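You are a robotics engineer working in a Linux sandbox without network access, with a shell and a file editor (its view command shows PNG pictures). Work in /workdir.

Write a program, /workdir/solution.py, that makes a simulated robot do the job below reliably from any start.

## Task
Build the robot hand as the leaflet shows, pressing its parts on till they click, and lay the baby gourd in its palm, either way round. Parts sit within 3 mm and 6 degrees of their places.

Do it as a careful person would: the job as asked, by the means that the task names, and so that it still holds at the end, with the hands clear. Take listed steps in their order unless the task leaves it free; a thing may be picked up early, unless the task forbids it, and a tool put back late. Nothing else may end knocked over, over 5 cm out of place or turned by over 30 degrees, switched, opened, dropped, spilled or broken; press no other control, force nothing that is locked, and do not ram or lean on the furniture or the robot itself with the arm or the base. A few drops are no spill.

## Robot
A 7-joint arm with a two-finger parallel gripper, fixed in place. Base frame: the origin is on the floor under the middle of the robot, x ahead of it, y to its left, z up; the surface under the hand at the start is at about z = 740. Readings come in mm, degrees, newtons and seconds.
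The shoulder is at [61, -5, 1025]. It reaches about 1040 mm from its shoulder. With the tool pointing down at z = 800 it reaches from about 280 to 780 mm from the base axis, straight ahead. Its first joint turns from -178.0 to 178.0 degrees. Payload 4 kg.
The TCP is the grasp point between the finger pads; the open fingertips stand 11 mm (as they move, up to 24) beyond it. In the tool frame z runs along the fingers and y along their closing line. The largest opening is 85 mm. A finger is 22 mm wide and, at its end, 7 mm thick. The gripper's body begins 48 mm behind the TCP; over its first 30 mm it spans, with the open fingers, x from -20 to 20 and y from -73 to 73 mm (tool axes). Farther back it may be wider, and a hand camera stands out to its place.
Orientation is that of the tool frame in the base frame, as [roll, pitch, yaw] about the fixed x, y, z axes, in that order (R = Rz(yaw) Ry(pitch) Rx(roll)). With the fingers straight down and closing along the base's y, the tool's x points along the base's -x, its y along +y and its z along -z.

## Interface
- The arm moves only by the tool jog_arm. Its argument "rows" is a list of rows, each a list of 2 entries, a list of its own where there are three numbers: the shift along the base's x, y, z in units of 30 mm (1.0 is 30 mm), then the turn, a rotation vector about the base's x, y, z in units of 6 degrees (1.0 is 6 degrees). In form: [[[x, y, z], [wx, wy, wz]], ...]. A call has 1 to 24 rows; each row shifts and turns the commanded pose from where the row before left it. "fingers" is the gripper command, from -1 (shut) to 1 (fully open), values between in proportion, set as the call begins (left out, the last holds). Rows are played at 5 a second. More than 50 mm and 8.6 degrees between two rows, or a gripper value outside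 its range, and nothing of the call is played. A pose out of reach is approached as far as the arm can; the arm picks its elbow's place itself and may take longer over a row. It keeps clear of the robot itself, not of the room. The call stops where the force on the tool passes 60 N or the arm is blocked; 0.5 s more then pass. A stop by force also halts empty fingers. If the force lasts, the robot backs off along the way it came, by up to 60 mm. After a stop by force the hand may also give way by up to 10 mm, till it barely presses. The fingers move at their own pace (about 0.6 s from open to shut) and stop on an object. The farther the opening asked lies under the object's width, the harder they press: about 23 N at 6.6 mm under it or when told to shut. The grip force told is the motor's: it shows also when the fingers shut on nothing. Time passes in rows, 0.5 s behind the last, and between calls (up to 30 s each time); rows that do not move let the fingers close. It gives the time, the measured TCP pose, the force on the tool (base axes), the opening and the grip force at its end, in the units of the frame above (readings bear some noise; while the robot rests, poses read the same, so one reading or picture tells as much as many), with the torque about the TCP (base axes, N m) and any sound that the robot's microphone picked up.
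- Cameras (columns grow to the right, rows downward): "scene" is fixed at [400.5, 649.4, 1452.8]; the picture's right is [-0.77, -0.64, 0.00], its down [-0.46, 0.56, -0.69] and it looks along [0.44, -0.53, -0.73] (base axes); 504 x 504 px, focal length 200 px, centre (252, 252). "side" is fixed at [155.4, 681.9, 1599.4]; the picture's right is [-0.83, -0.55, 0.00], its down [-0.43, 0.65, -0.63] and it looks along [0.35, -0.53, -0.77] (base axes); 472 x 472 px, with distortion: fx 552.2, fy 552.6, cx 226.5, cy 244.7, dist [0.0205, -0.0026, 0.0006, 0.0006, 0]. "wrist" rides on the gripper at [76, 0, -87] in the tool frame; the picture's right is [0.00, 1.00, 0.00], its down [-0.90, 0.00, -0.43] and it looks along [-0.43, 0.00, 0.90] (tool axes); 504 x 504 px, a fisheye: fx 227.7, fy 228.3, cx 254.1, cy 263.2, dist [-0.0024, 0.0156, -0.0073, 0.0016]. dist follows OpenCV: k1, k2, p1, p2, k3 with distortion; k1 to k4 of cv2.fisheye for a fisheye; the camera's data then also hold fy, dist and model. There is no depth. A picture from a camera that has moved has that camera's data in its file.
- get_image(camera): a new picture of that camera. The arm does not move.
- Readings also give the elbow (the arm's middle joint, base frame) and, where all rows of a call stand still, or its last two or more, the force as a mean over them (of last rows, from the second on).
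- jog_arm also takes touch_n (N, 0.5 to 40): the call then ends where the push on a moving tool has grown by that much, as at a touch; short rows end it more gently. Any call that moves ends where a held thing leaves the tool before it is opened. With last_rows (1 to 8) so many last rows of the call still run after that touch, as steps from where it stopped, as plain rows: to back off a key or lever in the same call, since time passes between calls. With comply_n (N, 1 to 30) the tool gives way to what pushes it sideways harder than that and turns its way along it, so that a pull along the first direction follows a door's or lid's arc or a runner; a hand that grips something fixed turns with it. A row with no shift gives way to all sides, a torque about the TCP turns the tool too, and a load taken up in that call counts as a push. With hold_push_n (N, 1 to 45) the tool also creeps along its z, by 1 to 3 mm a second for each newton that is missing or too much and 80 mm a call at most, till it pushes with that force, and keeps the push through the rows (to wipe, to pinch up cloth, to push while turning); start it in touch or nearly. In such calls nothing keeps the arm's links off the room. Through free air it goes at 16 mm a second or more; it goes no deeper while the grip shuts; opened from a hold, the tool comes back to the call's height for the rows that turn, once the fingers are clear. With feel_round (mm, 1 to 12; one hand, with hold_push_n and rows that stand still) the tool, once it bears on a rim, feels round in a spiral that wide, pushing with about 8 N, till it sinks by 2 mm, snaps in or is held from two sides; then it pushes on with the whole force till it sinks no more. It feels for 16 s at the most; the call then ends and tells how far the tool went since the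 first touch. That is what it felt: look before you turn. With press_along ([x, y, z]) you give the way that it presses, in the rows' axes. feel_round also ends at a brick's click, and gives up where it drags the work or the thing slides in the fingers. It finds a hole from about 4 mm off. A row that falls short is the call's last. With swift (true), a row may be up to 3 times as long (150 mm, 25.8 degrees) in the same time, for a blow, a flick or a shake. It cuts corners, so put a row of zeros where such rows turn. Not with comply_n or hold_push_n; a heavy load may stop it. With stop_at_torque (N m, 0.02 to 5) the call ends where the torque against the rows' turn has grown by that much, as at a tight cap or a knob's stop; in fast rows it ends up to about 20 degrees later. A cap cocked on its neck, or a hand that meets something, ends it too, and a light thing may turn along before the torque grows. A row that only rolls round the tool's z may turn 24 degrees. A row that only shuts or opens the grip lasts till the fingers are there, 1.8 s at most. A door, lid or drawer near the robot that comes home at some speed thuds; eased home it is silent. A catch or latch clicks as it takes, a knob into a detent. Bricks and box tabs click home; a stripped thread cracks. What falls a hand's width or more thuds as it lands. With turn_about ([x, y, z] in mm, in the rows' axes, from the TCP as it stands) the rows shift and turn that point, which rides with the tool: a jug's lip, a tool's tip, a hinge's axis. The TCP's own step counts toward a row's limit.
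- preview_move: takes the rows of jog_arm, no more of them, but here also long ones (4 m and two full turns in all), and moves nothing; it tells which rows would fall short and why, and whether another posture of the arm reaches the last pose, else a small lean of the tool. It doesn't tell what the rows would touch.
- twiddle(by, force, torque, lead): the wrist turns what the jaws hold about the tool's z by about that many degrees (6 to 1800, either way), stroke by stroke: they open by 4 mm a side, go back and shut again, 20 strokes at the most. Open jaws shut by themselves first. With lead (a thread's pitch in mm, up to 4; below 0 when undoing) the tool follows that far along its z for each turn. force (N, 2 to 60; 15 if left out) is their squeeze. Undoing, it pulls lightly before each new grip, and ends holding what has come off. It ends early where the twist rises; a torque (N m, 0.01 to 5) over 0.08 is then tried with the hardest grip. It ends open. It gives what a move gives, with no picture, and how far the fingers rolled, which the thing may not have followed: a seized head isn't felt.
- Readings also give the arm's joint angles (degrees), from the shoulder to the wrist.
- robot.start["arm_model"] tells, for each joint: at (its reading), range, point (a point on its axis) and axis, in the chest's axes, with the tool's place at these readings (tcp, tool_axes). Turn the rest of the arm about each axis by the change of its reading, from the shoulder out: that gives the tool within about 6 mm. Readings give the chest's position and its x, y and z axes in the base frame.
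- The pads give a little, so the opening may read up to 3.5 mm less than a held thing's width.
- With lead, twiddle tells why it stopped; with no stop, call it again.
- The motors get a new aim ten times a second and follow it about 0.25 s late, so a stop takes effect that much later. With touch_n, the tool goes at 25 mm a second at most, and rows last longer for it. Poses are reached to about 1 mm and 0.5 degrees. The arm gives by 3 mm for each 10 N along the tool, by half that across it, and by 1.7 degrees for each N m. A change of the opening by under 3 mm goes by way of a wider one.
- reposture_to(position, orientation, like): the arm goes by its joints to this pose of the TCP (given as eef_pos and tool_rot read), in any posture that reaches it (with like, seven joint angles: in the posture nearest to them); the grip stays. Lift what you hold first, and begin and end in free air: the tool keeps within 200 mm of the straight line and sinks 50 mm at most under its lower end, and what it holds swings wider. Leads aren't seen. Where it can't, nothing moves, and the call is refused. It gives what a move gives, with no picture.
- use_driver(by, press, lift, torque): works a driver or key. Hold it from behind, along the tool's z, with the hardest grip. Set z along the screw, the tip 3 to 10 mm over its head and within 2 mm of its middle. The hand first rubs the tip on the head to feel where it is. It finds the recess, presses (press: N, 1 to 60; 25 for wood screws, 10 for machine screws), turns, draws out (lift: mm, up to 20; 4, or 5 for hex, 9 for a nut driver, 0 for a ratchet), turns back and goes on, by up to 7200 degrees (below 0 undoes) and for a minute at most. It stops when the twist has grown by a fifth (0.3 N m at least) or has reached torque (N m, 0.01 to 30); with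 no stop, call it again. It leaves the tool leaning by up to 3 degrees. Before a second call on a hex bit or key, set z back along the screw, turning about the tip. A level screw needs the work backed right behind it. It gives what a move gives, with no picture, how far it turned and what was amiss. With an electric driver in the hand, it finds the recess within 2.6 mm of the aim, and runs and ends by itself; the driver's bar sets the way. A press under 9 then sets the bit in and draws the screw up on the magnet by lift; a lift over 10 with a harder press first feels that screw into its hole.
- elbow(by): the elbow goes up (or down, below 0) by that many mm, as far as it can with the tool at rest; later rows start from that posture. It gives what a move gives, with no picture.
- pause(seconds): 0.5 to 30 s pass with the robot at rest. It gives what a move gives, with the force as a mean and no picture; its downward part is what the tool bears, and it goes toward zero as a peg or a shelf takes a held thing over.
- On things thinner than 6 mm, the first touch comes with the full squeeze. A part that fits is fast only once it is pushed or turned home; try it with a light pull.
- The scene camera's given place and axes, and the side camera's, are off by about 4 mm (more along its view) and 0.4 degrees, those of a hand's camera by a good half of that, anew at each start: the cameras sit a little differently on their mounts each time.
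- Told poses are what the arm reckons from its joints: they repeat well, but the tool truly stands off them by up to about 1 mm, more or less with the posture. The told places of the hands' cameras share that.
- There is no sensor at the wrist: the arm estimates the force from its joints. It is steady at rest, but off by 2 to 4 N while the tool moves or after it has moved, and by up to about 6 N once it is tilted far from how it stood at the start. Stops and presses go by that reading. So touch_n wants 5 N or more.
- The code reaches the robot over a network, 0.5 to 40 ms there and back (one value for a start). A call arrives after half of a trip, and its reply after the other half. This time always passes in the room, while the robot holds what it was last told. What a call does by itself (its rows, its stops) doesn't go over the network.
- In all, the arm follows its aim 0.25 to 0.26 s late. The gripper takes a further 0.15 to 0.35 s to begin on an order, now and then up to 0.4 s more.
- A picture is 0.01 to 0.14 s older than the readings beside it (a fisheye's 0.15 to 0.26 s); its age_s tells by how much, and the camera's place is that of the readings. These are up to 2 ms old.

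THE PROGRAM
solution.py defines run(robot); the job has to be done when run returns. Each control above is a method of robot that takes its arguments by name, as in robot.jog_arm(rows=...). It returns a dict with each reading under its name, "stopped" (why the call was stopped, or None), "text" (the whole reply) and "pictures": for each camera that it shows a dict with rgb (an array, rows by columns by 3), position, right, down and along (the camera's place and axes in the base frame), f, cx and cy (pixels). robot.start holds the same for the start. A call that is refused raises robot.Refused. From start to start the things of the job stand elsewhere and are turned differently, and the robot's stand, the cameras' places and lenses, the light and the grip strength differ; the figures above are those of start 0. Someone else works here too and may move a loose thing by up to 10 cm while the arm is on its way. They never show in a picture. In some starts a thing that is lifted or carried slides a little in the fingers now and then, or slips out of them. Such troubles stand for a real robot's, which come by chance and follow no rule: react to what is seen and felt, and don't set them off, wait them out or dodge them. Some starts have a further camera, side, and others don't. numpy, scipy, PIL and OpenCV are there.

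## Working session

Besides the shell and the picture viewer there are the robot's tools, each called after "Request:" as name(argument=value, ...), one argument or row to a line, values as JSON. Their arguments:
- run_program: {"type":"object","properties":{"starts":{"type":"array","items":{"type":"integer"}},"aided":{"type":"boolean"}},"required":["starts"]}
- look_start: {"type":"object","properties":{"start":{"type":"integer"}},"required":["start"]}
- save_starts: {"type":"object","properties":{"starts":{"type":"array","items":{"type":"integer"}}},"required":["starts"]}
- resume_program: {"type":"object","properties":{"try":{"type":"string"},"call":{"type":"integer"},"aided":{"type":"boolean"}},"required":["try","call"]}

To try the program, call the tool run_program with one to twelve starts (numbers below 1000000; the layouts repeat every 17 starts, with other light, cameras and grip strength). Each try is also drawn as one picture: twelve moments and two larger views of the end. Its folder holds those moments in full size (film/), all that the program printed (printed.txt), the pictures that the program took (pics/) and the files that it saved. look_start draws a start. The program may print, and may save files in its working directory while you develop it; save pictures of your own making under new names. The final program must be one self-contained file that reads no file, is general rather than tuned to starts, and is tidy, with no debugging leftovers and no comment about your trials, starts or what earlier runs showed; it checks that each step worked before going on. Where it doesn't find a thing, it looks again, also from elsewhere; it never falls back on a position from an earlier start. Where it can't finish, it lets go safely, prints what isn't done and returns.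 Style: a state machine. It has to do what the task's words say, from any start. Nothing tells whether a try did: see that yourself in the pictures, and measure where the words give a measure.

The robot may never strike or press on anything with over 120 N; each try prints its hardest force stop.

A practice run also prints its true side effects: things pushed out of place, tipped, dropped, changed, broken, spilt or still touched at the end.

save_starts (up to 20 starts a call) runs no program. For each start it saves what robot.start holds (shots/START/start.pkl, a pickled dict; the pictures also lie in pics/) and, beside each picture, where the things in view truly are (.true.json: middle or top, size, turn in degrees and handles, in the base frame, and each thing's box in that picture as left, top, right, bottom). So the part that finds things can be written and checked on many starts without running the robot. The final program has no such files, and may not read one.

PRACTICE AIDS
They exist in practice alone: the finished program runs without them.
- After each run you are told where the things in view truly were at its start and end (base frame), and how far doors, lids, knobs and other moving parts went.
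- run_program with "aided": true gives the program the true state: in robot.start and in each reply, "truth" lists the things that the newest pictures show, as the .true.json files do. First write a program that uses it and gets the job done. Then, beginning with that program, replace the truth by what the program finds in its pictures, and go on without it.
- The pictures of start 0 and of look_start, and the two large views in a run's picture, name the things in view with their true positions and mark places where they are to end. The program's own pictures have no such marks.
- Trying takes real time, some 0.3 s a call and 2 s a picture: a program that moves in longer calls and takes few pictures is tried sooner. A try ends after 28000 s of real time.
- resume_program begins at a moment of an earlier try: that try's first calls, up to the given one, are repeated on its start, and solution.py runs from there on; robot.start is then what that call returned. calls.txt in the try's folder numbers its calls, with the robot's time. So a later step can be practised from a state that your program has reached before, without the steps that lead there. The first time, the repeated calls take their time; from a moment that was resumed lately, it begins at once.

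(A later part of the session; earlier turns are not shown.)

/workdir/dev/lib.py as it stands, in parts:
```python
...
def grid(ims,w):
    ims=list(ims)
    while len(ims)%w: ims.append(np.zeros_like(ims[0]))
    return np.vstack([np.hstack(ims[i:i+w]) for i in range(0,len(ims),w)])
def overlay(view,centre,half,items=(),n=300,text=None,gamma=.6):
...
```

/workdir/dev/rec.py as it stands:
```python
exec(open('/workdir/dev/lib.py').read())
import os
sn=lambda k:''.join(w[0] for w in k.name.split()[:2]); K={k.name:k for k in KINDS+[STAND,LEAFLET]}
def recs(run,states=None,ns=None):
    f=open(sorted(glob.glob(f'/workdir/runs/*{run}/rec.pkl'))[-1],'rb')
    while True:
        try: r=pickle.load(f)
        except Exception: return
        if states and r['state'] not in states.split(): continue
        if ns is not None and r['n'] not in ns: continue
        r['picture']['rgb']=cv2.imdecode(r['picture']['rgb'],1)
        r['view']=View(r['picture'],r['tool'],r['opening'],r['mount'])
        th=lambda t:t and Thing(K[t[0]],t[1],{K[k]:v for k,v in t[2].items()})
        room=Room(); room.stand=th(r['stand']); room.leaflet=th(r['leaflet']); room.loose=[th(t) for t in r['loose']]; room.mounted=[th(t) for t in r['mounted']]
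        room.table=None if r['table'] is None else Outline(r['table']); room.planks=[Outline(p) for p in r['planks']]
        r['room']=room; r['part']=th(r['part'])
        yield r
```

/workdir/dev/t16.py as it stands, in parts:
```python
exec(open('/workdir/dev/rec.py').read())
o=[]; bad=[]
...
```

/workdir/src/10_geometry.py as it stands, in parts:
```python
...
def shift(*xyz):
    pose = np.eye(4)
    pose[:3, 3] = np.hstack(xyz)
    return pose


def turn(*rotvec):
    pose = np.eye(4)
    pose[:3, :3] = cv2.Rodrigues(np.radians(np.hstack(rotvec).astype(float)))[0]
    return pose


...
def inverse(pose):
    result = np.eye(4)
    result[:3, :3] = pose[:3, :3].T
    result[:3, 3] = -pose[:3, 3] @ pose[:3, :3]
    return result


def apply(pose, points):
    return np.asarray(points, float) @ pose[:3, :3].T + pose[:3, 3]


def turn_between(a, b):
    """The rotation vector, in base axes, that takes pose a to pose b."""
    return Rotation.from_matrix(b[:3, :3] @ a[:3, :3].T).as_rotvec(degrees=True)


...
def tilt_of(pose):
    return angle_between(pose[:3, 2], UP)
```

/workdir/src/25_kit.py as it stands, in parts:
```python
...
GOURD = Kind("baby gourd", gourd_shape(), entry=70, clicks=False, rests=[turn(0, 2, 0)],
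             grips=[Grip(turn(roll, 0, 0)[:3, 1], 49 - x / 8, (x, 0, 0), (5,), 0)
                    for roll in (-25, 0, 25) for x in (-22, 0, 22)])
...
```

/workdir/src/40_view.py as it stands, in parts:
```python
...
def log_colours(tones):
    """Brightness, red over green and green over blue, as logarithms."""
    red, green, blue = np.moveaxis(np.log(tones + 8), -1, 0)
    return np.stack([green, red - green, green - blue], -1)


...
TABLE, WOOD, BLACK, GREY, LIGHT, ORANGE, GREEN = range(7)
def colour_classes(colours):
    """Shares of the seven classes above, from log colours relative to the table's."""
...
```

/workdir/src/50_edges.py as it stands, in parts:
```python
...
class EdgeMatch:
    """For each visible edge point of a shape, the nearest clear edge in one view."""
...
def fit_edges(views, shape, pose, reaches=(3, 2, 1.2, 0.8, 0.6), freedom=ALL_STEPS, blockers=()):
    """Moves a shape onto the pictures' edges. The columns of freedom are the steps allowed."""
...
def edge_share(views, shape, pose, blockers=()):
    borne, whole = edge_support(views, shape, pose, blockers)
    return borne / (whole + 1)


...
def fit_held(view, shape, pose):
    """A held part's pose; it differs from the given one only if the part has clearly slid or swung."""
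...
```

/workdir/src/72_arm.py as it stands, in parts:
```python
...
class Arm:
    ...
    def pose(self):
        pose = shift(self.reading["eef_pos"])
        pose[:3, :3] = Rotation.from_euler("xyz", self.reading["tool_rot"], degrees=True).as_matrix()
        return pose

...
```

```bash
cd /workdir && grep -A45 'press \[13 left\] t=385.2' runs/015_start23/log.txt | cut -c1-330; grep -B1 -A7 'press \[17 left\]' runs/015_start23/log.txt | cut -c1-330 | head -30; ls runs/013_start1; grep -A7 'press \[13 left' runs/013_start1/log.txt | cut -c1-300
```

```text
press [13 left] t=385.2 real=392 cpu=38
      #231 5 {'touch_n': 9} 386.9 [439.7, 121.2, 854.6] [179.9, -0.4, -0.2] F [-1.0, 0.3, -0.7] w 30.0 J [14, 27, -5, 112, 4, 41, -22]
      #232 3  388.0 [439.8, 122.7, 854.5] [179.9, -0.4, -0.2] F [-1.1, -0.1, -0.3] w 30.0 J [14, 27, -5, 112, 4, 41, -22]
      #233 3 {'hold_push_n': 14} 405.5 [440.3, 122.5, 844.0] [180.0, -0.3, -1.0] F [-2.3, -1.3, 8.7] w 30.0 J [14, 28, -5, 112, 4, 39, -22] the tool went since the first touch: [0.3, 0.0, -1.0] heard: snap, pop
      #234 2  406.4 [439.8, 122.2, 844.0] [-179.9, -0.3, 0.1] F [1.2, 1.3, -0.5] w 30.0 J [14, 28, -5, 112, 4, 39, -21]
      #235 4  407.7 [439.3, 122.0, 872.4] [180.0, -0.2, 0.0] F [0.8, 0.4, -1.9] w 30.0 J [14, 25, -6, 110, 3, 44, -21]
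present [13 left] t=407.7 real=416 cpu=38
      #236 3  408.8 [440.6, 122.2, 872.0] [180.0, -0.2, 0.0] F [0.5, 0.0, -1.2] w 30.0 J [14, 25, -5, 110, 3, 44, -21]
      #237 pic 84
   -> slip [0.6 0.3]
press [13 left] t=408.8 real=418 cpu=38
      #238 5 {'touch_n': 9} 410.5 [442.6, 122.6, 854.1] [180.0, -0.2, 0.1] F [0.7, -0.1, -0.6] w 30.0 J [14, 27, -5, 111, 4, 41, -21]
      #239 3 {'hold_push_n': 14} 421.4 [440.3, 122.3, 843.8] [179.6, -0.1, 0.8] F [-1.7, -0.5, 0.4] w 30.0 J [14, 28, -5, 112, 4, 40, -21] the tool went since the first touch: [-2.8, 0.5, -7.7] stopped in row 3: it sank and bears again, or is held from two sides; the commanded pose i
      #240 4  422.7 [440.5, 122.8, 872.5] [179.6, -0.2, 0.8] F [-0.6, -0.2, -1.7] w 30.0 J [14, 25, -5, 110, 4, 45, -21]
present [13 left] t=422.7 real=434 cpu=38
      #241 3  423.8 [440.4, 121.9, 871.9] [180.0, -0.2, 0.1] F [-0.2, 1.4, -1.2] w 30.0 J [14, 25, -5, 110, 3, 44, -21]
      #242 pic 85
   -> slip [0.6 0.3]
press [13 left] t=423.8 real=436 cpu=39
      #243 5 {'touch_n': 9} 425.5 [437.3, 122.0, 854.6] [180.0, -0.2, 0.1] F [0.3, 0.5, 0.4] w 30.0 J [14, 27, -5, 112, 4, 41, -21]
      #244 3 {'hold_push_n': 14} 429.6 [440.1, 122.3, 843.8] [179.8, -0.4, 0.0] F [0.4, 0.6, 1.4] w 30.0 J [15, 28, -4, 112, 4, 39, -22] the tool went since the first touch: [2.7, 0.3, -7.7] stopped in row 3: it sank and bears again, or is held from two sides; the commanded pose i
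      #245 4  430.9 [440.4, 121.7, 873.0] [179.8, -0.4, 0.0] F [0.1, 1.2, -1.7] w 30.0 J [14, 25, -5, 110, 3, 44, -21]
present [13 left] t=430.9 real=444 cpu=39
      #246 3  432.0 [439.9, 122.7, 871.5] [179.7, -0.3, 0.0] F [0.0, 0.4, -0.7] w 30.0 J [14, 25, -5, 110, 3, 44, -21]
      #247 pic 86
   -> slip [0.6 0.3]
press [13 left] t=432.0 real=446 cpu=39
      #248 5 {'touch_n': 9} 433.7 [439.3, 119.4, 854.2] [-179.6, -0.4, 0.0] F [-0.3, -0.2, -0.6] w 30.0 J [13, 27, -5, 112, 3, 40, -20]
      #249 3  434.8 [440.3, 119.8, 855.0] [179.7, -0.3, -0.5] F [-1.7, -0.6, -0.8] w 30.0 J [14, 27, -4, 112, 4, 41, -21]
      #250 3 {'hold_push_n': 14} 438.4 [440.3, 121.7, 843.7] [-179.8, -0.2, -0.4] F [-1.9, 0.8, 1.1] w 30.0 J [14, 28, -5, 112, 3, 39, -21] the tool went since the first touch: [-0.3, 1.8, -7.7] stopped in row 3: it sank and bears again, or is held from two sides; the commanded pose i
      #251 4  439.7 [440.8, 121.3, 872.5] [-179.8, -0.3, -0.4] F [-1.0, 0.3, -0.6] w 30.0 J [14, 25, -5, 110, 3, 44, -21]
present [13 left] t=439.7 real=452 cpu=39
      #252 3  440.8 [440.0, 122.2, 872.1] [-179.8, -0.2, 0.1] F [-1.1, 0.2, -0.7] w 30.0 J [14, 25, -5, 110, 3, 44, -20]
      #253 pic 87
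   -> slip [0.6 0.3]
press [13 left] t=440.8 real=454 cpu=39
      #254 5 {'touch_n': 9} 442.5 [440.2, 125.2, 855.1] [179.7, -0.4, -0.4] F [-0.8, 0.0, -0.7] w 30.0 J [15, 27, -4, 112, 4, 41, -22]
      #255 3 {'hold_push_n': 14} 452.4 [439.9, 122.1, 843.5] [179.8, -0.8, 1.0] F [-0.7, -0.6, -0.3] w 30.0 J [15, 28, -4, 113, 4, 38, -21] the tool went since the first touch: [-0.3, -3.2, -7.8] stopped in row 3: it sank and bears again, or is held from two sides; the commanded pose i
      #256 4  453.7 [439.4, 122.4, 872.2] [179.8, -0.7, 1.0] F [-0.9, -0.2, -1.3] w 30.0 J [14, 25, -5, 111, 4, 44, -20]
put_back [13 left] t=453.7 real=467 cpu=39
set_down [13 left] t=453.7 real=467 cpu=39
      #257 16  457.5 [460.5, 300.0, 806.6] [179.9, -0.2, 89.8] F [-0.2, -0.5, -0.6] w 30.0 J [21, 45, -25, 93, 24, 47, 34]
      #258 pic 88
      #259 10 {'touch_n': 8} 459.2 [461.2, 300.6, 800.8] [179.9, -0.1, 89.8] F [-0.7, -1.3, 0.1] w 30.0 J [22, 45, -25, 93, 24, 47, 33] stopped in row 5: the force on the tool changed by as much as was asked; the commanded pos
      #260 5 {'fingers': 0.18} 461.1 [461.2, 300.6, 800.8] [179.9, -0.1, 89.8] F [-1.0, -0.8, 0.0] w 49.9 J [22, 45, -25, 93, 24, 47, 33]
      #261 7  463.0 [460.4, 300.2, 850.5] [179.9, -0.2, 89.8] F [-0.7, 1.1, 0.2] w 49.9 J [20, 41, -27, 91, 22, 53, 35]
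   -> slip [0.5 0.2]
press [17 left] t=242.9 real=283 cpu=32
      #142 5 {'touch_n': 9} 244.6 [442.3, 122.6, 830.0] [179.8, 0.2, 0.3] F [-0.7, 0.5, 0.0] w 30.0 J [20, 30, 3, 112, -2, 38, -15]
      #143 3 {'hold_push_n': 14} 246.7 [442.1, 122.0, 820.0] [179.9, 0.1, 0.3] F [-1.0, 1.0, 0.4] w 30.0 J [20, 31, 3, 113, -3, 36, -15] the tool went since the first touch: [0.0, -0.2, -0.8] heard: snap stopped in row 3: it sank and bears again, or is held from two sides; the commanded pose i
      #144 5 {'fingers': -0.01} 249.0 [442.1, 122.0, 820.0] [179.9, 0.1, 0.3] F [-0.4, 1.1, 0.0] w 42.1 J [20, 31, 3, 113, -3, 36, -15]
      #145 7  250.9 [441.9, 122.4, 879.8] [179.9, 0.1, 0.3] F [-1.1, 1.2, -0.6] w 42.1 J [20, 24, 4, 109, -2, 46, -16]
verify [17 left] t=250.9 real=287 cpu=32
      #146 pic 55
choose [16 left] t=250.9 real=288 cpu=32
calls.txt
film
film.png
log.txt
pics
printed.txt
rec.pkl
solution.py
press [13 left] t=475.8 real=393 cpu=45
      #294 4 {'touch_n': 9} 477.2 [565.3, 3.3, 854.7] [-180.0, 0.0, 0.7] F [-0.4, 0.0, 1.5] w 30.1 J [-13, 40, -21, 90, 17, 54, -13]
      #295 3 {'hold_push_n': 14} 494.6 [568.6, 3.4, 844.4] [-179.8, 1.0, 0.9] F [-14.8, 2.5, 10.0] w 30.1 J [-12, 42, -20, 88, 16, 54, -12] the tool went since the first touch: [2.6, 0.2, -1.0] heard: snap, pop
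      #296 5 {'fingers': -0.01} 497.4 [568.6, 3.1, 845.0] [-179.8, 1.0, 0.9] F [-2.0, -2.2, -0.8] w 41.9 J [-12, 41, -20, 88, 16, 54, -12]
      #297 7  499.3 [575.1, 1.6, 901.6] [-179.8, -0.1, 0.9] F [-1.8, -0.1, 0.7] w 41.9 J [-12, 37, -21, 84, 14, 61, -10]
verify [13 left] t=499.3 real=420 cpu=45
      #298 pic 95
choose [12 left] t=499.3 real=420 cpu=45
```

```bash
cd /workdir && cat > dev/snd.py <<'E'
import sys,re,glob
for f in sys.argv[1:]:
    st=None; out=[]
    for l in open(f+'/log.txt'):
        m=re.match(r'(\w+) \[(\d+) left',l)
        if m: st=m.group(1),m.group(2)
        h=re.search(r'heard: ([a-z, ]+?)( stopped|$)',l)
        if 'hold_push_n' in l or h: out.append(f"{st[1]}{'' if st[0]=='press' else st[0]}:{''.join(w[0] for w in h.group(1).split()) if h else '-'}")
    print(f[5:],' '.join(out)[:420])
E
python3 dev/snd.py runs/012_* runs/013_* runs/015_*
```

```text
012_start0 20:s 19:s 18:- 17:s 16:s 15:s 14:s 13:sp 12:s 11:s 10:s 9:s 8:s 7:s 6:s 5:sp 4:s 3:s 2:s
012_start5 20:s 19:s 18:- 17:s 16:s 15:s 14:s 13:sp 12:s 11:s 10:s 9:s 8:s 7:s 6:s 5:sp 4:s 3:s 2:s
013_start1 20:s 19:s 18:- 17:s 16:s 15:s 14:s 13:sp 12:s 11:s 10:s 9:sp 8:s 7:s 6:s 5:sps 4:s 3:s 2:s
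013_start10 20:s 19:s 18:- 17:s 16:s 15:s 14:s 13:sp 12:s 11:s 10:s 9:s 8:s 7:s
013_start11 20:s 19:s 18:- 17:s 16:s 15:s 14:s 13:sp 12:s 11:s 10:s 9:s 8:s 7:s 6:s 5:s 4:s 3:s 2:s
013_start14 20:s 19:s 18:- 17:s 16:s 15:s 14:s 13:sp 12:s 11:s 10:s 9:sps 8:s 7:s 6:s 5:sps 4:s 3:s 2:s
013_start15 20:s 19:s 18:- 17:s 16:s 15:s 14:s 13:sp 12:s 11:- 11:s 11:pp 11:s 11:s 11:- 11:pp 11:s 11:s 11:- 11:pp 11:ss 11:- 11:p 11:s 11:pp
013_start16 20:s 19:s 18:- 17:s 16:s 15:s 14:s 13:sp 12:s 11:s 10:s 9:s 8:s 7:s 6:s 5:sp 4:s 3:s 2:s
013_start2 20:s 19:s 18:- 17:s 16:s 15:s 14:s 13:sp 12:s 11:s 10:s 9:s 8:s 7:s 6:s 6:p 6:s 6:p 6:s 6:p 6:s 6:p 6:s 6:p 6:s 6:p
013_start3 20:s 19:s 18:- 17:s 16:s 15:s 14:s 13:sp 12:s 11:s 10:s 9:s 8:s 7:s 6:s 5:sp 4:s 3:s 2:s
015_start15 20:s 19:s 18:- 17:s 16:s 15:s 14:s 13:sp 13:- 13:- 13:- 13:-
015_start2 20:s 19:s 18:- 17:s 16:s 15:s 14:s 13:sp 13:- 13:- 13:- 13:- 13pick:p 13pick:s
015_start21 20:s 19:s 18:- 17:s 16:s 15:s 14:s 13:sp 13:- 13:- 13:- 13:- 13set_down:p 14:s 13:sp 13:- 13:- 13:- 13:- 13set_down:p 13pick:s
015_start23 20:s 19:s 18:- 17:s 16:s 15:s 14:s 13:sp 13:- 13:- 13:- 13:- 13set_down:p
015_start24 20:s 19:s 18:- 17:s 16:s 15:s 14:s 13:sp 13:- 13:- 13:- 13:-
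015_start25 20:s 19:s 18:- 17:s 16:s 15:s 14:s 13:sp 13:- 13:- 13:- 13:- 13set_down:p
015_start26 20:s
015_start27 20:s 19:s 18:- 17:s 16:s 15:s 14:s 13:sp 13:- 13:- 13:- 13:p 13:s 12:s 11:s 10:s 9:s 8:s 7:s 6:s 5:s 4:s 3:s 2:s
015_start29 20:s 19:s 18:- 17:s 16:s 15:s 14:s 13:sp 13:- 13:- 13:- 13:- 13pick:p
015_start30 20:s 19:s 18:- 17:s 16:s 15:s 14:s 13:sp 13:- 13:- 13:- 13:- 13set_down:p 13set_down:s
```

```bash
cd /workdir && grep -A70 'choose \[1 left' runs/015_start27/log.txt | cut -c1-260 | head -64
```

```text
choose [1 left] t=1180.2 real=1121 cpu=81
inspect [1 left] t=1180.2 real=1121 cpu=81
      #705 10 {'fingers': 1.0} 1182.8 [439.9, -80.9, 854.5] [179.9, 0.1, -47.8] F [-2.7, 1.0, -0.6] w 84.8 J [1, 26, 18, 114, -12, 42, -24]
      #706 pic 228
      #707 12 {'fingers': 1.0} 1185.8 [338.4, -70.2, 856.3] [-180.0, 0.0, -120.0] F [-1.0, -0.8, 1.1] w 84.8 J [17, 18, 39, 132, -20, 35, -83]
      #708 pic 229
      #709 10 {'fingers': 1.0} 1188.3 [470.7, -284.5, 855.5] [179.9, 0.0, -162.4] F [-1.5, -0.6, -0.5] w 84.8 J [-8, 43, 45, 92, -34, 59, -99]
      #710 pic 230
   -> baby gourd [ 396.2 -194.7  763.6] yaw 101.5 tilt 2.8 [('bg', 8305, 0), ('bg', 7344, 178), ('bg', 1514, 133), ('bg', 1394, 43), ('bg', 1138, 50)] loose 1
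make_plan [1 left] t=1188.3 real=1127 cpu=82
   -> FINAL axis [0.  0.9 0.4] holdcost 0.0 tilt 25 skew 0 open 60.25 cost 0.5 target [584.6 -53.3 835.5] tilt 30
pick [1 left] t=1188.3 real=1129 cpu=84
      #711 24 {'fingers': 0.42} 1196.3 [440.1, -208.5, 845.5] [179.5, 16.8, 13.1] F [-1.8, 0.4, 0.5] w 60.8 J [-20, 39, 3, 92, 9, 62, 30]
      #712 15 {'fingers': 0.42} 1199.8 [420.2, -173.8, 822.9] [-154.7, 2.8, 101.4] F [-0.3, -0.7, 0.0] w 60.8 J [-27, 45, -18, 93, 26, 70, 97]
      #713 pic 231
      #714 11 {'touch_n': 9} 1202.6 [399.5, -177.2, 778.0] [-154.7, 2.8, 101.4] F [-1.5, 0.8, 0.5] w 60.8 J [-27, 48, -17, 98, 29, 62, 94]
      #715 5 {'fingers': -1.0} 1204.5 [399.9, -177.3, 778.5] [-155.2, 3.1, 101.3] F [-2.7, 0.1, 2.6] w 45.9 J [-27, 48, -17, 98, 29, 61, 94]
      #716 5  1206.0 [400.4, -177.5, 848.1] [-155.4, 2.9, 101.3] F [-1.5, 1.7, -3.1] w 45.9 J [-29, 41, -19, 96, 26, 70, 98]
present [1 left] t=1206.0 real=1136 cpu=84
      #717 24  1211.4 [557.6, -93.0, 977.4] [-157.0, -8.8, -69.6] F [-2.4, -1.0, -2.0] w 45.9 J [-6, 16, 11, 107, -17, 35, -40]
      #718 6  1213.1 [575.2, -76.9, 936.9] [-149.8, 2.1, -88.4] F [-3.2, -1.1, -1.7] w 45.9 J [-10, 20, 6, 114, -35, 21, -44]
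      #719 pic 232
   -> slip [9.9 4.1]
lay [1 left] t=1213.1 real=1142 cpu=84
      #720 3  1214.4 [569.9, -74.1, 928.8] [-149.9, -1.2, -90.5] F [-2.7, -0.7, -1.9] w 45.9 J [-2, 20, 12, 116, -31, 17, -51]
      #721 24 {'touch_n': 6} 1219.7 [571.1, -74.6, 860.7] [-150.4, -1.7, -90.6] F [-2.5, -0.9, 0.9] w 45.9 J [-13, 28, -3, 120, -37, 3, -43]
      #722 2 {'touch_n': 6} 1220.6 [572.0, -74.4, 855.6] [-150.4, -1.7, -90.5] F [-3.1, -2.5, 0.0] w 45.9 J [-14, 29, -5, 120, -37, 2, -43]
      #723 5 {'fingers': 0.24} 1222.5 [571.9, -74.1, 855.5] [-150.1, -2.1, -91.0] F [-3.1, -2.4, 0.8] w 53.2 J [-13, 29, -4, 120, -38, 1, -43]
      #724 9  1224.8 [531.8, -73.7, 924.7] [-150.1, -2.1, -91.0] F [-1.4, 0.8, 0.4] w 53.2 J [-1, 16, 12, 123, -32, 13, -49]
verify [1 left] t=1224.8 real=1149 cpu=84
      #725 pic 233
      #726 7 {'fingers': 1.0} 1226.8 [481.0, 30.9, 926.8] [-179.8, 0.3, -96.3] F [-1.5, -1.4, -1.4] w 85.1 J [24, 24, 28, 102, -13, 57, -87]
      #727 pic 234
      #728 10 {'fingers': 1.0} 1229.4 [686.4, -108.4, 926.8] [179.5, -0.1, -136.1] F [-1.9, -1.1, -0.4] w 85.1 J [2, 53, 34, 49, -27, 84, -113]
      #729 pic 235
      #730 17 {'fingers': 1.0} 1233.4 [581.5, 66.3, 927.1] [-179.8, 0.0, -27.2] F [-1.2, -0.1, 0.0] w 85.1 J [13, 35, 10, 81, -6, 65, -29]
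      #731 pic 236
choose [1 left] t=1233.4 real=1156 cpu=85
search_stand [1 left] t=1233.4 real=1156 cpu=85
      #732 7 {'fingers': 1.0} 1235.4 [629.6, 61.2, 865.3] [179.9, 0.2, -60.7] F [-0.4, 0.3, 1.8] w 85.1 J [15, 45, 17, 74, -14, 63, -57]
      #733 pic 237
      #734 8 {'fingers': 1.0} 1237.6 [537.9, 95.5, 847.5] [-169.7, -17.4, -24.6] F [-2.0, 0.2, -1.2] w 85.1 J [18, 28, 7, 117, -6, 15, -30]
      #735 pic 238
      #736 14 {'fingers': 1.0} 1241.0 [433.0, -55.7, 866.2] [180.0, 0.0, 61.7] F [-1.5, 0.9, 1.0] w 85.1 J [-19, 24, -14, 114, 9, 42, 62]
      #737 pic 239
      #738 8 {'fingers': 1.0} 1243.2 [478.6, -176.1, 864.7] [-179.8, -0.1, 105.8] F [-2.1, -1.2, 1.4] w 85.1 J [-38, 34, -23, 99, 17, 50, 114]
      #739 pic 240
      #740 19 {'fingers': 1.0} 1247.6 [476.1, -142.8, 866.9] [-179.8, 0.2, -18.9] F [0.3, -1.4, -0.9] w 85.1 J [-13, 30, 10, 103, -7, 48, 6]
      #741 pic 241
      #742 11 {'fingers': 1.0} 1250.4 [603.6, -180.4, 866.4] [179.7, 0.1, 48.2] F [-3.5, -1.1, 1.2] w 85.1 J [-22, 45, -8, 74, 6, 62, 62]
      #743 pic 242
   -> None []
choose [1 left] t=1250.4 real=1177 cpu=95
survey [1 left] t=1250.4 real=1177 cpu=95
      #744 16 {'fingers': 1.0} 1264.2 [259.2, -263.4, 899.7] [180.0, -0.3, -52.5] F [-1.3, -0.7, 1.1] w 85.1 J [-37, 15, 20, 121, -7, 45, 9]
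      #745 pic 243
      #746 7 {'fingers': 1.0} 1266.2 [365.5, -122.5, 900.2] [-179.9, 0.1, -22.0] F [-1.6, -0.7, -1.3] w 85.1 J [-16, 15, 7, 120, -3, 45, 3]
      #747 pic 244
      #748 7 {'fingers': 1.0} 1268.1 [385.8, 52.9, 899.5] [-180.0, -0.2, 9.0] F [-1.4, 0.0, 0.1] w 85.1 J [4, 15, -6, 120, 2, 45, -2]
      #749 pic 245
      #750 7 {'fingers': 1.0} 1270.1 [312.1, 212.9, 900.4] [179.8, 0.3, 40.6] F [-1.3, 0.1, 0.5] w 85.1 J [25, 16, -18, 119, 7, 46, -8]
      #751 pic 246
      #752 9 {'fingers': 1.0} 1272.4 [309.3, 433.3, 899.4] [-180.0, 0.0, 59.8] F [-1.8, 0.2, -1.2] w 85.1 J [46, 36, -22, 88, 15, 59, -12]
      #753 pic 247
```

```bash
cd /workdir && grep -B5 -A2 '^recover' runs/015_start24/log.txt | cut -c1-200 | head -40
```

```text
      #375 11 {'touch_n': 9} 660.5 [535.5, -288.8, 780.4] [179.5, 31.0, 103.2] F [-1.6, -0.9, 1.4] w 52.4 J [-5, 46, 18, 105, 46, 19, 77]
      #376 5 {'fingers': -1.0} 662.5 [535.8, -288.8, 780.8] [179.4, 31.1, 103.3] F [-1.4, -0.7, 1.4] w 30.0 J [-5, 46, 18, 105, 46, 19, 77]
      #377 3  663.6 [535.2, -288.7, 815.5] [179.5, 31.0, 103.2] F [-1.8, 1.4, 2.1] w 30.0 J [-8, 42, 15, 104, 44, 24, 81]
set_down [13 left] t=663.6 real=646 cpu=50
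      #378 16  667.4 [554.6, -215.2, 812.5] [-179.9, -50.6, 69.9] F [-1.9, -0.6, 12.6] w 30.0 J [-63, 68, -36, 70, -14, 70, 119]
recover [13 left] t=667.4 real=653 cpu=50
      #379 7  669.3 [554.2, -215.9, 844.9] [-179.8, -49.9, 69.7] F [0.2, -2.7, -1.4] w 30.0 J [-63, 64, -36, 70, -15, 71, 117]
put_back [13 left] t=669.3 real=657 cpu=50
set_down [13 left] t=669.3 real=657 cpu=50
      #380 6  671.1 [554.9, -215.6, 812.0] [179.7, -50.6, 70.2] F [-2.0, -1.3, 10.6] w 30.0 J [-63, 68, -36, 70, -14, 69, 119]
recover [13 left] t=671.1 real=659 cpu=50
      #381 7  673.0 [554.7, -216.1, 845.4] [179.9, -50.3, 69.9] F [-0.3, -1.9, -2.2] w 30.0 J [-64, 65, -37, 70, -15, 71, 117]
put_back [13 left] t=673.0 real=663 cpu=50
set_down [13 left] t=673.0 real=663 cpu=50
      #382 6  674.8 [555.2, -214.7, 811.8] [179.5, -50.8, 70.9] F [-0.6, 0.3, 12.4] w 30.0 J [-63, 68, -36, 69, -14, 70, 119]
recover [13 left] t=674.8 real=667 cpu=50
      #383 7  676.8 [553.6, -216.0, 845.0] [179.8, -50.1, 70.4] F [-0.7, -1.7, -1.2] w 30.0 J [-64, 65, -37, 70, -14, 72, 117]
put_back [13 left] t=676.8 real=670 cpu=50
set_down [13 left] t=676.8 real=670 cpu=50
      #384 6  678.5 [554.2, -215.0, 811.4] [179.9, -50.5, 70.1] F [-1.5, -0.9, 11.4] w 30.0 J [-64, 68, -36, 70, -14, 69, 119]
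recover [13 left] t=678.5 real=674 cpu=50
      #385 7  680.5 [553.9, -216.1, 844.9] [179.9, -50.0, 69.9] F [0.2, -1.2, -2.1] w 30.0 J [-64, 65, -37, 70, -14, 71, 117]
put_back [13 left] t=680.5 real=678 cpu=50
set_down [13 left] t=680.5 real=678 cpu=50
      #386 6  682.2 [554.8, -215.7, 811.5] [-179.8, -50.9, 70.3] F [-4.2, -1.0, 9.8] w 30.0 J [-63, 69, -36, 69, -13, 70, 119]
recover [13 left] t=682.2 real=682 cpu=50
      #387 7  684.2 [553.9, -216.1, 845.6] [-179.9, -50.6, 70.2] F [-1.5, -1.5, -1.5] w 30.0 J [-64, 65, -37, 69, -14, 72, 117]
put_back [13 left] t=684.2 real=686 cpu=50
set_down [13 left] t=684.2 real=686 cpu=50
      #388 6  686.0 [554.5, -215.4, 811.2] [-179.9, -50.4, 69.9] F [-3.7, -1.0, 10.9] w 30.0 J [-64, 68, -36, 70, -13, 69, 118]
recover [13 left] t=686.0 real=689 cpu=50
      #389 7  687.9 [554.4, -216.0, 845.1] [179.9, -50.0, 69.9] F [1.0, -1.6, -1.8] w 30.0 J [-63, 64, -36, 70, -15, 71, 117]
put_back [13 left] t=687.9 real=694 cpu=50
```

```bash
cd /workdir && export OMP_NUM_THREADS=1 OPENBLAS_NUM_THREADS=1 && cat > dev/t18.py <<'E'
exec(open('/workdir/dev/rec.py').read())
ims=[]; vs=[]
for r in recs('015_start27',ns=range(231,237)):
    v=r['view']; pose=r['tool']@r['held'] if r['held'] is not None else r['part'].pose if r['state']=='pick' else r['target']
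    it=[(GOURD.shape,pose)]
    if r['held'] is not None: it.append((GOURD.shape,fit_held(v,GOURD.shape,pose)))
    ims.append(overlay(v,pose[:3,3],110,it,n=480,text=f"{r['n']} {r['state']}"))
    if r['n']>233: vs.append(v)
p=fit_edges(vs,GOURD.shape,pose,(6,5,4,3,2,2,2),blockers=r['room'].mounted); print((inverse(pose)@p)[:3,3],turn_between(pose,p),edge_share(vs,GOURD.shape,p,r['room'].mounted))
cv2.imwrite('v/a.png',grid(ims,3))
E
python3 dev/t18.py
```

```text
[ 3.54 -0.28  0.21] [ 1.8  -3.3  -1.03] 0.7663906482162365
```

View /workdir/v/a.png

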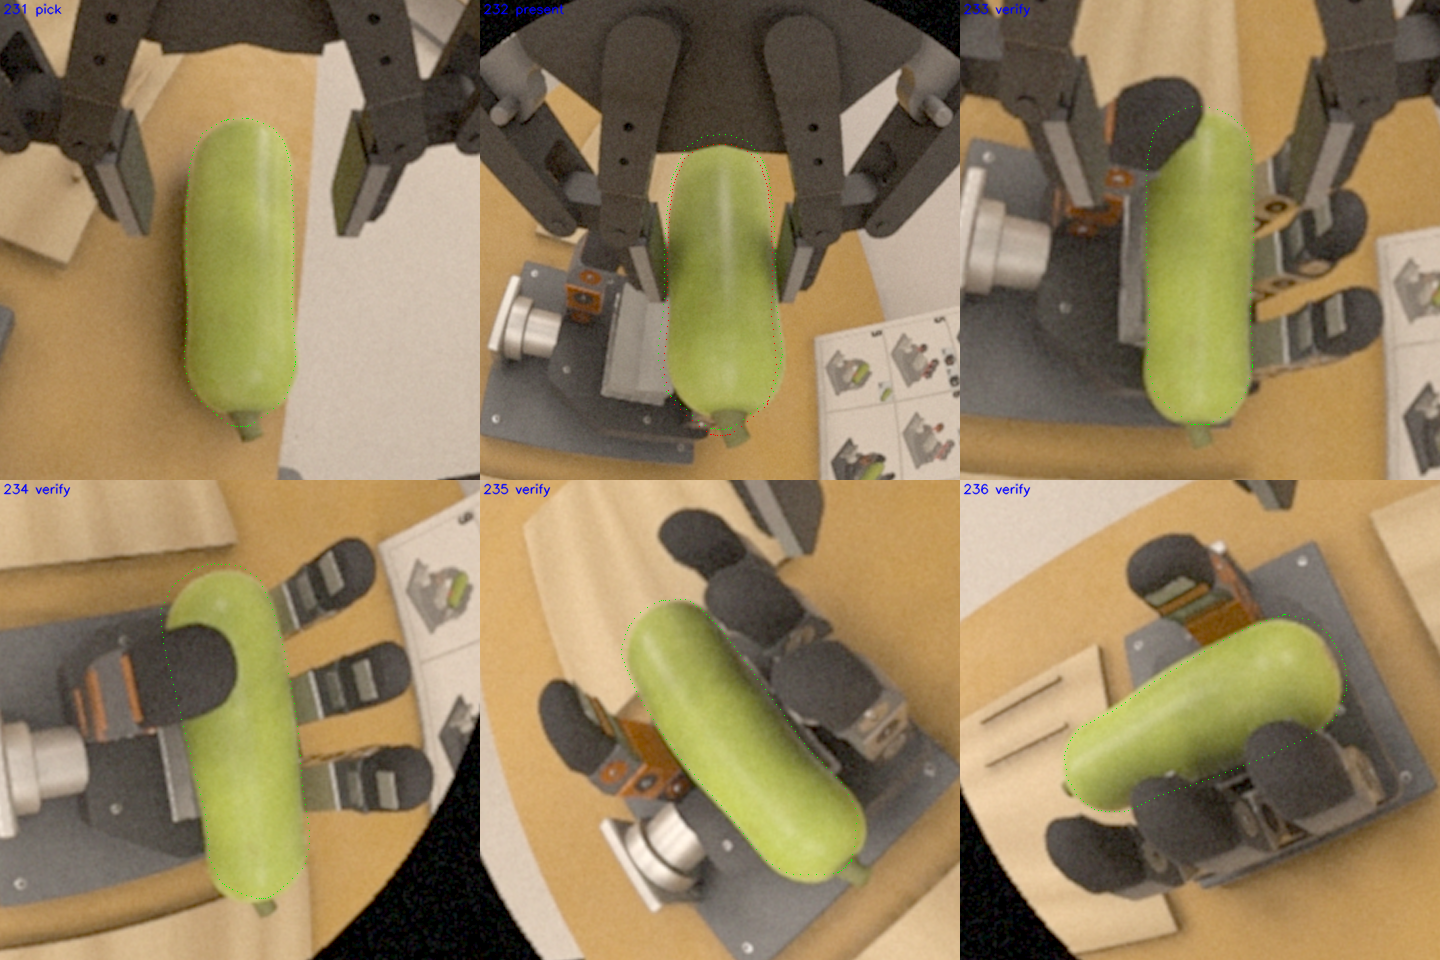

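```bash
cd /workdir && cat > solution.py <<'E'
def run(robot):
    S=[[0,0,0],[0,0,0]]
    def go(**k):
        l=robot.jog_arm(**k); print(l['time'],l['eef_pos'],l['ft_force'],l['grip_width'],[x[:70] for x in l['text'].split('\n') if 'heard' in x or 'stopped' in x])
    go(rows=[S]*2,hold_push_n=12,press_along=[0,0,-1])
    go(rows=[S]*2,hold_push_n=16,press_along=[0,0,-1])
    for i in range(9): go(rows=[[[0,0,1.5/30],[0,0,0]],S,S])
E
cat > dev/t19.py <<'E'
exec(open('/workdir/dev/rec.py').read())
from scipy.optimize import least_squares
from scipy.interpolate import PchipInterpolator as P
def rays(v,px):
    m=(px-v.middle)/v.focal; rd=np.linalg.norm(m,axis=1); r=rd.copy(); k=v.dist
    for _ in range(8): s=r*r; r=rd/(1+s*(k[0]+s*(k[1]+s*(k[2]+s*k[3]))))
    return np.column_stack([m/rd[:,None]*np.sin(r)[:,None],np.cos(r)])@v.pose[:3,:3].T
sets=[]
R=list(recs('015_start27',ns=range(228,262)))
for ns,pose in ((range(228,232),R[3]['part'].pose),(range(233,262),R[6]['target'])):
    bl=R[6]['room'].mounted if ns[0]>230 else []
    vs=[r['view'] for r in R if r['n'] in ns and np.linalg.norm(r['view'].eye-pose[:3,3])<330]
    pose=fit_edges(vs,GOURD.shape,pose,(6,5,4,3,2,2,2),blockers=bl); E=[];D=[]
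    for v in vs:
        c=colour_classes(log_colours(v.tones)-v.table_colour); g=(c[...,GREEN]>.5).astype(np.uint8)
        m=EdgeMatch(v,GOURD.shape,pose,5,bl); ok=(m.lengths>0)&(m.clarity>.4)
        if ok.sum(): D.append(rays(v,m.found[ok])); E.append(np.tile(v.eye,(ok.sum(),1)))
    sets.append((pose,np.vstack(E),np.vstack(D))); print(len(vs),len(sets[-1][1]))
xs=np.array([-69,-65,-56,-40,-15,10,35,58,70,78,82.]); r0=np.array([8,16.6,24.3,26.2,25.7,24.3,22,22.6,18.9,9.5,4]); fine=np.linspace(-69,82,150)
def res(p):
    r=np.interp(fine,xs,r0+p[:11]); u=(fine-5)/60; cz=p[11]*u**2+p[12]*u**3; cy=p[13]*u**2; out=[]
    for i,(pose,E,D) in enumerate(sets):
        q=p[15+6*i:21+6*i]; T=inverse(pose@shift(q[:3])@turn(q[3:])); e=apply(T,E); d=D@T[:3,:3].T
        t=-(e*d).sum(1)[:,None]+np.linspace(-80,80,161); pts=e[:,None]+t[...,None]*d[:,None]
        x=np.clip(pts[...,0],-69,82); rr=np.hypot(pts[...,1]-np.interp(x,fine,cy),(pts[...,2]-np.interp(x,fine,cz))*(1+p[14]/25))-np.interp(x,fine,r)
        rr=rr/np.hypot(1,np.interp(x,fine,np.gradient(r,fine))); ex=abs(pts[...,0]-x)
        out.append(np.where(ex>0,np.hypot(ex,np.maximum(rr,0)),rr).min(1))
    return np.hstack(out+[p[:11]*.5,p[15]*5,p[18]*5])
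s=least_squares(res,np.zeros(27),loss='soft_l1',f_scale=.5,diff_step=None,x_scale=1,max_nfev=25); p=s.x
print(np.median(abs(res(p*0))),np.median(abs(s.fun))); print(r0+p[:11],p[11:15],p[15:21],p[21:]); print([tilt_of(s[0]) for s in sets],sets[0][0][:3,0])
E
export OMP_NUM_THREADS=1 OPENBLAS_NUM_THREADS=1; time python3 dev/t19.py
```

```text
4 264
18 746
0.65796895076664 0.4609714869798743
[13.   18.66 24.53 25.95 25.63 23.99 21.97 22.5  17.55 -6.73 11.84] [-0.43 -0.76  1.79  0.64] [ 2.97 -0.75  0.13 -0.    0.34 -0.07] [  2.02  -0.63   0.35 -16.68  -0.57  -0.14]
[np.float64(4.5768498821063925), np.float64(3.305720981697448)] [-0.19  0.98 -0.04]
real	0m6.598s
user	0m6.172s
sys	0m0.233s
```

Request:
resume_program(
  try="015_start23",
  call=232,
)

```text
start 23: the program ran to its end; ended at 400 s after 11 calls; force stops 0; side effects: rh low t is still touched; picture: runs/016_start23/film.png
truly, at the start (base frame, mm): robot hand stand middle [468.0, 100.0, 772.0], turned -90.0 degrees; palm pad middle [514.0, -265.0, 760.0], turned -105.0 degrees; baby gourd middle [502.0, -120.0, 772.0], turned -104.0 degrees; driver board middle [632.0, -62.0, 757.0], turned 19.0 degrees; palm cover middle [565.0, -388.0, 751.0], turned 75.0 degrees; finger motor middle [669.0, 478.0, 756.0], turned -90.0 degrees; finger lower link middle [569.0, 239.0, 765.0], turned 82.0 degrees; finger upper link middle [604.0, 425.0, 752.0], turned 147.0 degrees; finger tip middle [551.0, 368.0, 765.0], turned -90.0 degrees; finger motor middle [336.0, 30.0, 756.0], turned 96.0 degrees; finger lower link middle [608.0, 179.0, 756.0], turned -169.0 degrees; finger upper link middle [293.0, 171.0, 755.0], turned 141.0 degrees; finger tip middle [300.0, 552.0, 756.0],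 turned 51.0 degrees; finger motor middle [283.0, 272.0, 756.0], turned -165.0 degrees; finger lower link middle [599.0, 96.0, 756.0], turned 136.0 degrees; finger upper link middle [331.0, 226.0, 755.0], turned -177.0 degrees
truly, at the end (base frame, mm): robot hand stand middle [468.0, 100.0, 772.0], turned -90.0 degrees; palm pad middle [490.0, 99.0, 807.0], turned 90.0 degrees; baby gourd middle [502.0, -120.0, 772.0], turned -104.0 degrees; driver board middle [490.0, 100.0, 779.0], turned 90.0 degrees; palm cover middle [490.0, 100.0, 797.0], turned -90.0 degrees; finger motor middle [538.0, 56.0, 808.0], turned -89.0 degrees; finger lower link middle [569.0, 239.0, 765.0], turned 82.0 degrees; finger upper link middle [604.0, 425.0, 752.0], turned 147.0 degrees; finger tip middle [551.0, 368.0, 765.0], turned -90.0 degrees; finger motor middle [538.0, 144.0, 808.0], turned 90.0 degrees; finger lower link middle [608.0, 179.0, 756.0], turned -169.0 degrees; finger upper link middle [293.0, 171.0, 755.0], turned 141.0 degrees; finger tip middle [300.0, 552.0, 756.0], turned 51.0 degrees; finger motor middle [538.0, 100.0, 808.0], turned 90.0 degrees; finger lower link middle [599.0, 96.0, 756.0], turned 136.0 degrees; finger upper link middle [331.0, 226.0, 755.0], turned -177.0 degrees
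388.9 [440.1, 122.6, 845.3] [-1.0, -0.1, 0.3] 30.0 []
389.8 [440.2, 122.3, 843.7] [-3.5, 0.3, 13.1] 30.0 ['heard: snap, pop']
390.9 [440.1, 122.3, 843.7] [-3.2, 0.1, 12.0] 30.0 []
392.0 [440.1, 122.3, 843.7] [-2.6, 0.5, 9.7] 30.0 []
393.1 [440.1, 122.3, 843.7] [-1.7, 0.8, 5.6] 30.0 []
394.2 [440.1, 122.3, 843.8] [-1.0, 1.2, 3.3] 30.0 []
395.3 [440.0, 122.3, 845.3] [-1.2, 2.2, -0.2] 30.0 []
396.4 [440.4, 122.5, 846.0] [-0.4, 1.8, -1.5] 30.0 []
397.5 [440.1, 122.2, 847.5] [0.6, -0.3, -1.1] 30.0 []
398.6 [440.2, 122.2, 849.5] [0.4, 0.3, -2.3] 30.0 []
399.7 [439.9, 122.7, 850.8] [0.2, 1.6, -1.8] 30.0 []
```

```bash
cd /workdir && export OMP_NUM_THREADS=1 OPENBLAS_NUM_THREADS=1 && cat > dev/t18.py <<'E'
exec(open('/workdir/dev/rec.py').read())
ims=[]; vs=[]
for r in recs('015_start23',ns=[54,55,83,84,85,88,89,90]):
    v=r['view']; pose=r['tool']@r['held'] if r['held'] is not None else r['part'].pose 
    ims.append(overlay(v,pose[:3,3]-(0,0,12),60,[],n=380,text=f"{r['n']} {r['state']}"))
cv2.imwrite('v/a.png',grid(ims,4))
E
python3 dev/t18.py; ls v | head -50
```

```text
a.png
b.png
c.png
f1.png
f8.png
l1.png
l2.png
l3.png
scene0.png
scene1.png
side0.png
side1.png
wrist0.png
wrist1.png
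```

View /workdir/v/a.png

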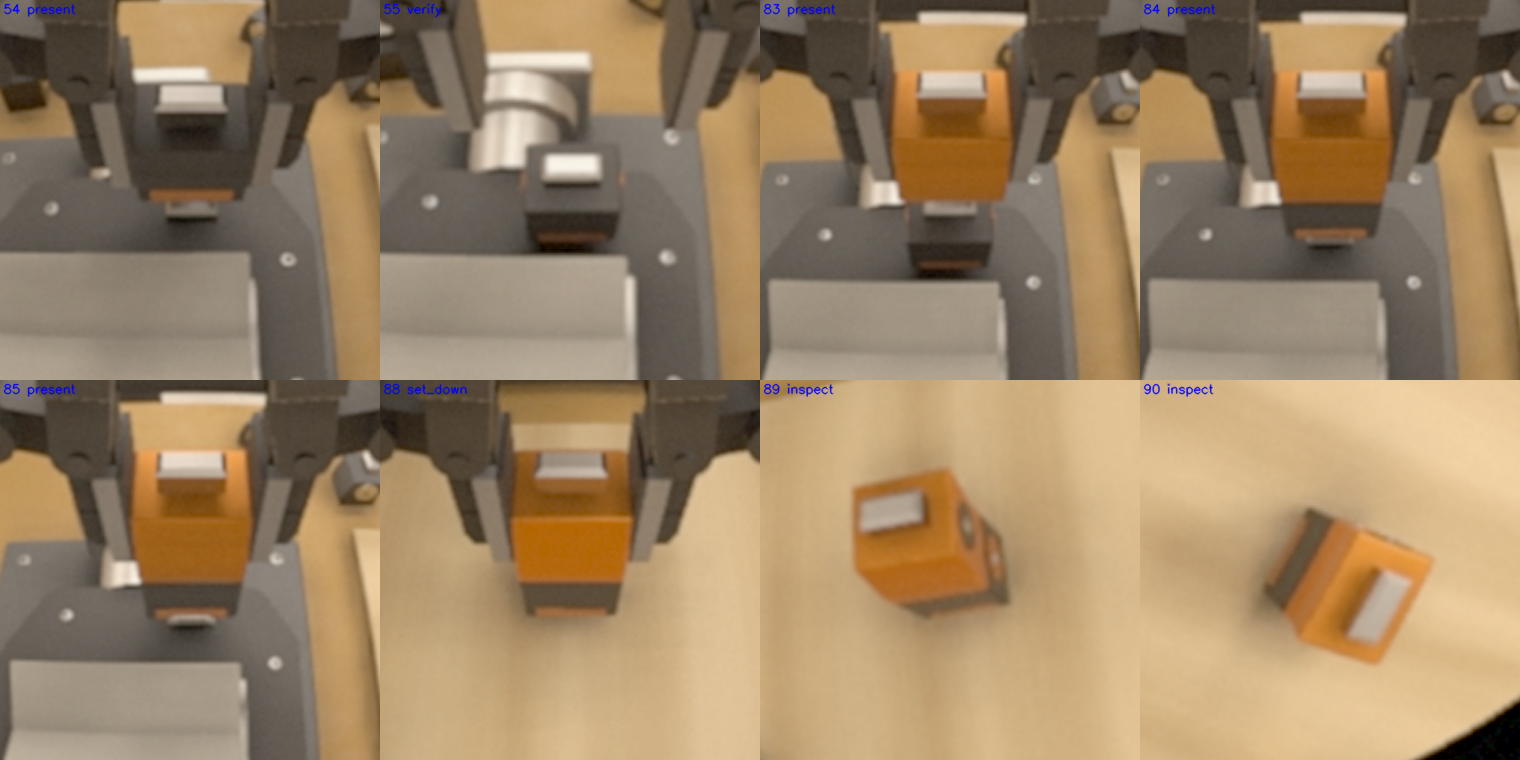

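```bash
cd /workdir && cat > solution.py <<'E'
def run(robot):
    S=[[0,0,0],[0,0,0]]
    def go(**k):
        l=robot.jog_arm(**k); h=[x[:70] for x in l['text'].split('\n') if 'heard' in x or 'stopped' in x]; print(l['eef_pos'],l['tool_rot'],l['ft_force'],l['wrist_torque'],*h); return h
    go(rows=[[[0,0,-1/30],[0,0,0]]]*8+[S,S])
    n=0
    for i in range(24):
        if go(rows=[[[0,0,-.5/30],[0,0,0]],S,S]) or n: n+=1
        if n>8: break
E
```

```text
(no output)
```

Request:
resume_program(
  try="015_start23",
  call=232,
)

```text
start 23: the program ran to its end; ended at 407 s after 16 calls; force stops 0; side effects: rh low t is still touched; picture: runs/017_start23/film.png
truly, at the start (base frame, mm): robot hand stand middle [468.0, 100.0, 772.0], turned -90.0 degrees; palm pad middle [514.0, -265.0, 760.0], turned -105.0 degrees; baby gourd middle [502.0, -120.0, 772.0], turned -104.0 degrees; driver board middle [632.0, -62.0, 757.0], turned 19.0 degrees; palm cover middle [565.0, -388.0, 751.0], turned 75.0 degrees; finger motor middle [669.0, 478.0, 756.0], turned -90.0 degrees; finger lower link middle [569.0, 239.0, 765.0], turned 82.0 degrees; finger upper link middle [604.0, 425.0, 752.0], turned 147.0 degrees; finger tip middle [551.0, 368.0, 765.0], turned -90.0 degrees; finger motor middle [336.0, 30.0, 756.0], turned 96.0 degrees; finger lower link middle [608.0, 179.0, 756.0], turned -169.0 degrees; finger upper link middle [293.0, 171.0, 755.0], turned 141.0 degrees; finger tip middle [300.0, 552.0, 756.0], turned 51.0 degrees; finger motor middle [283.0, 272.0, 756.0], turned -165.0 degrees; finger lower link middle [599.0, 96.0, 756.0], turned 136.0 degrees; finger upper link middle [331.0, 226.0, 755.0], turned -177.0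 degrees
truly, at the end (base frame, mm): robot hand stand middle [468.0, 100.0, 772.0], turned -90.0 degrees; palm pad middle [490.0, 99.0, 807.0], turned 90.0 degrees; baby gourd middle [502.0, -120.0, 772.0], turned -104.0 degrees; palm cover middle [490.0, 100.0, 797.0], turned -90.0 degrees; finger motor middle [538.0, 56.0, 808.0], turned -89.0 degrees; finger lower link middle [569.0, 239.0, 765.0], turned 82.0 degrees; finger upper link middle [604.0, 425.0, 752.0], turned 147.0 degrees; finger tip middle [551.0, 368.0, 765.0], turned -90.0 degrees; finger motor middle [538.0, 144.0, 808.0], turned 90.0 degrees; finger lower link middle [608.0, 179.0, 756.0], turned -169.0 degrees; finger upper link middle [293.0, 171.0, 755.0], turned 141.0 degrees; finger tip middle [300.0, 552.0, 756.0], turned 51.0 degrees; finger motor middle [538.0, 100.0, 808.0], turned 90.0 degrees; finger lower link middle [599.0, 96.0, 756.0], turned 136.0 degrees; finger upper link middle [331.0, 226.0, 755.0], turned -177.0 degrees; finger tip middle [312.0, 327.0, 756.0], turned 101.0 degrees
[440.1, 122.5, 846.8] [179.9, -0.4, -0.2] [-1.3, 0.7, 0.1] [-0.19, 0.03, -0.02]
[440.3, 122.2, 845.5] [179.9, -0.4, -0.2] [-0.5, 0.8, 0.3] [-0.19, 0.06, -0.01]
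[440.3, 122.2, 845.6] [179.9, -0.4, -0.2] [-0.5, 0.8, 0.2] [-0.19, 0.04, -0.04]
[440.3, 122.2, 845.5] [179.9, -0.4, -0.2] [-0.5, 0.9, 0.2] [-0.17, 0.05, -0.04]
[440.1, 122.4, 845.0] [179.8, -0.5, -0.2] [0.6, -1.6, 1.9] [-0.18, 0.01, -0.06]
[440.2, 122.4, 845.2] [179.8, -0.5, -0.2] [-0.5, 0.1, 3.2] [-0.22, 0.03, -0.07]
[440.2, 122.4, 845.2] [179.8, -0.5, -0.2] [-0.6, 0.1, 3.0] [-0.22, 0.01, -0.05]
[439.9, 122.4, 843.9] [179.9, -0.4, -0.2] [-0.7, 0.3, 2.2] [-0.16, 0.0, -0.05] heard: snap, pop
[439.9, 122.4, 843.9] [179.9, -0.4, -0.2] [-0.7, 0.4, 2.0] [-0.17, 0.0, -0.06]
[439.9, 122.4, 843.9] [179.9, -0.4, -0.2] [-1.1, 0.0, 4.7] [-0.15, 0.01, -0.07]
[439.9, 122.4, 843.9] [179.9, -0.4, -0.2] [-1.0, 0.0, 4.8] [-0.15, 0.04, -0.07]
[440.0, 122.4, 843.9] [179.9, -0.5, -0.2] [-1.7, -0.4, 6.9] [-0.12, 0.03, -0.06]
[440.0, 122.4, 843.9] [179.9, -0.5, -0.2] [-1.9, -0.2, 6.7] [-0.15, 0.0, -0.07]
[440.0, 122.4, 843.9] [179.9, -0.5, -0.2] [-2.5, -0.7, 8.9] [-0.09, 0.03, -0.07]
[440.1, 122.4, 843.9] [179.9, -0.5, -0.2] [-2.2, -0.5, 8.9] [-0.13, 0.06, -0.07]
[440.1, 122.4, 843.8] [179.9, -0.5, -0.2] [-2.8, -0.5, 11.5] [-0.17, 0.06, -0.08]
```

```bash
cd /workdir && cat > dev/exph.py <<'E'
import numpy as np
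S=[[0,0,0],[0,0,0]]; R=[None,None]
def go(tag='',**k):
    l=R[1]=R[0].jog_arm(**k); h=[x[:60] for x in l['text'].split('\n') if 'heard' in x or 'stopped' in x]
    if tag or h: print(tag,l['time'],l['eef_pos'],l['ft_force'],l['grip_width'],*h)
    return h
def dz(d,step=5,tag='',y=0,x=0,**k):
    n=int(np.ceil(abs(d)/step)); return go(tag,rows=[[[x/n/30,y/n/30,d/n/30],[0,0,0]]]*n+[S,S],**k)
def to(z,step=5,tag='',**k): return dz(z-R[1]['eef_pos'][2],step,tag,**k)
def fg(w): go(rows=[S]*5,fingers=2*w/85-1)
E
cat dev/exph.py - > solution.py <<'E'
def run(robot):
    R[0]=robot; R[1]=robot.start
    to(839,1,'press'); to(844); fg(42); to(885); fg(0); to(860,2,'top',x=-2.4,touch_n=8)
    for i in range(4): dz(-4,2,'more')
    to(885,x=2.4); fg(44); to(844); fg(0); to(865,5,'lift'); to(846,5,'low')
    for i in range(5): dz(-2.5,1,'via link')
    to(844); fg(44); to(824,5,'deep'); fg(0); dz(-5,1,'push motor'); to(836,2,'lift motor');to(826,2)
    for i in range(4): dz(-2,1,'motor')
E
```

```text
(no output)
```

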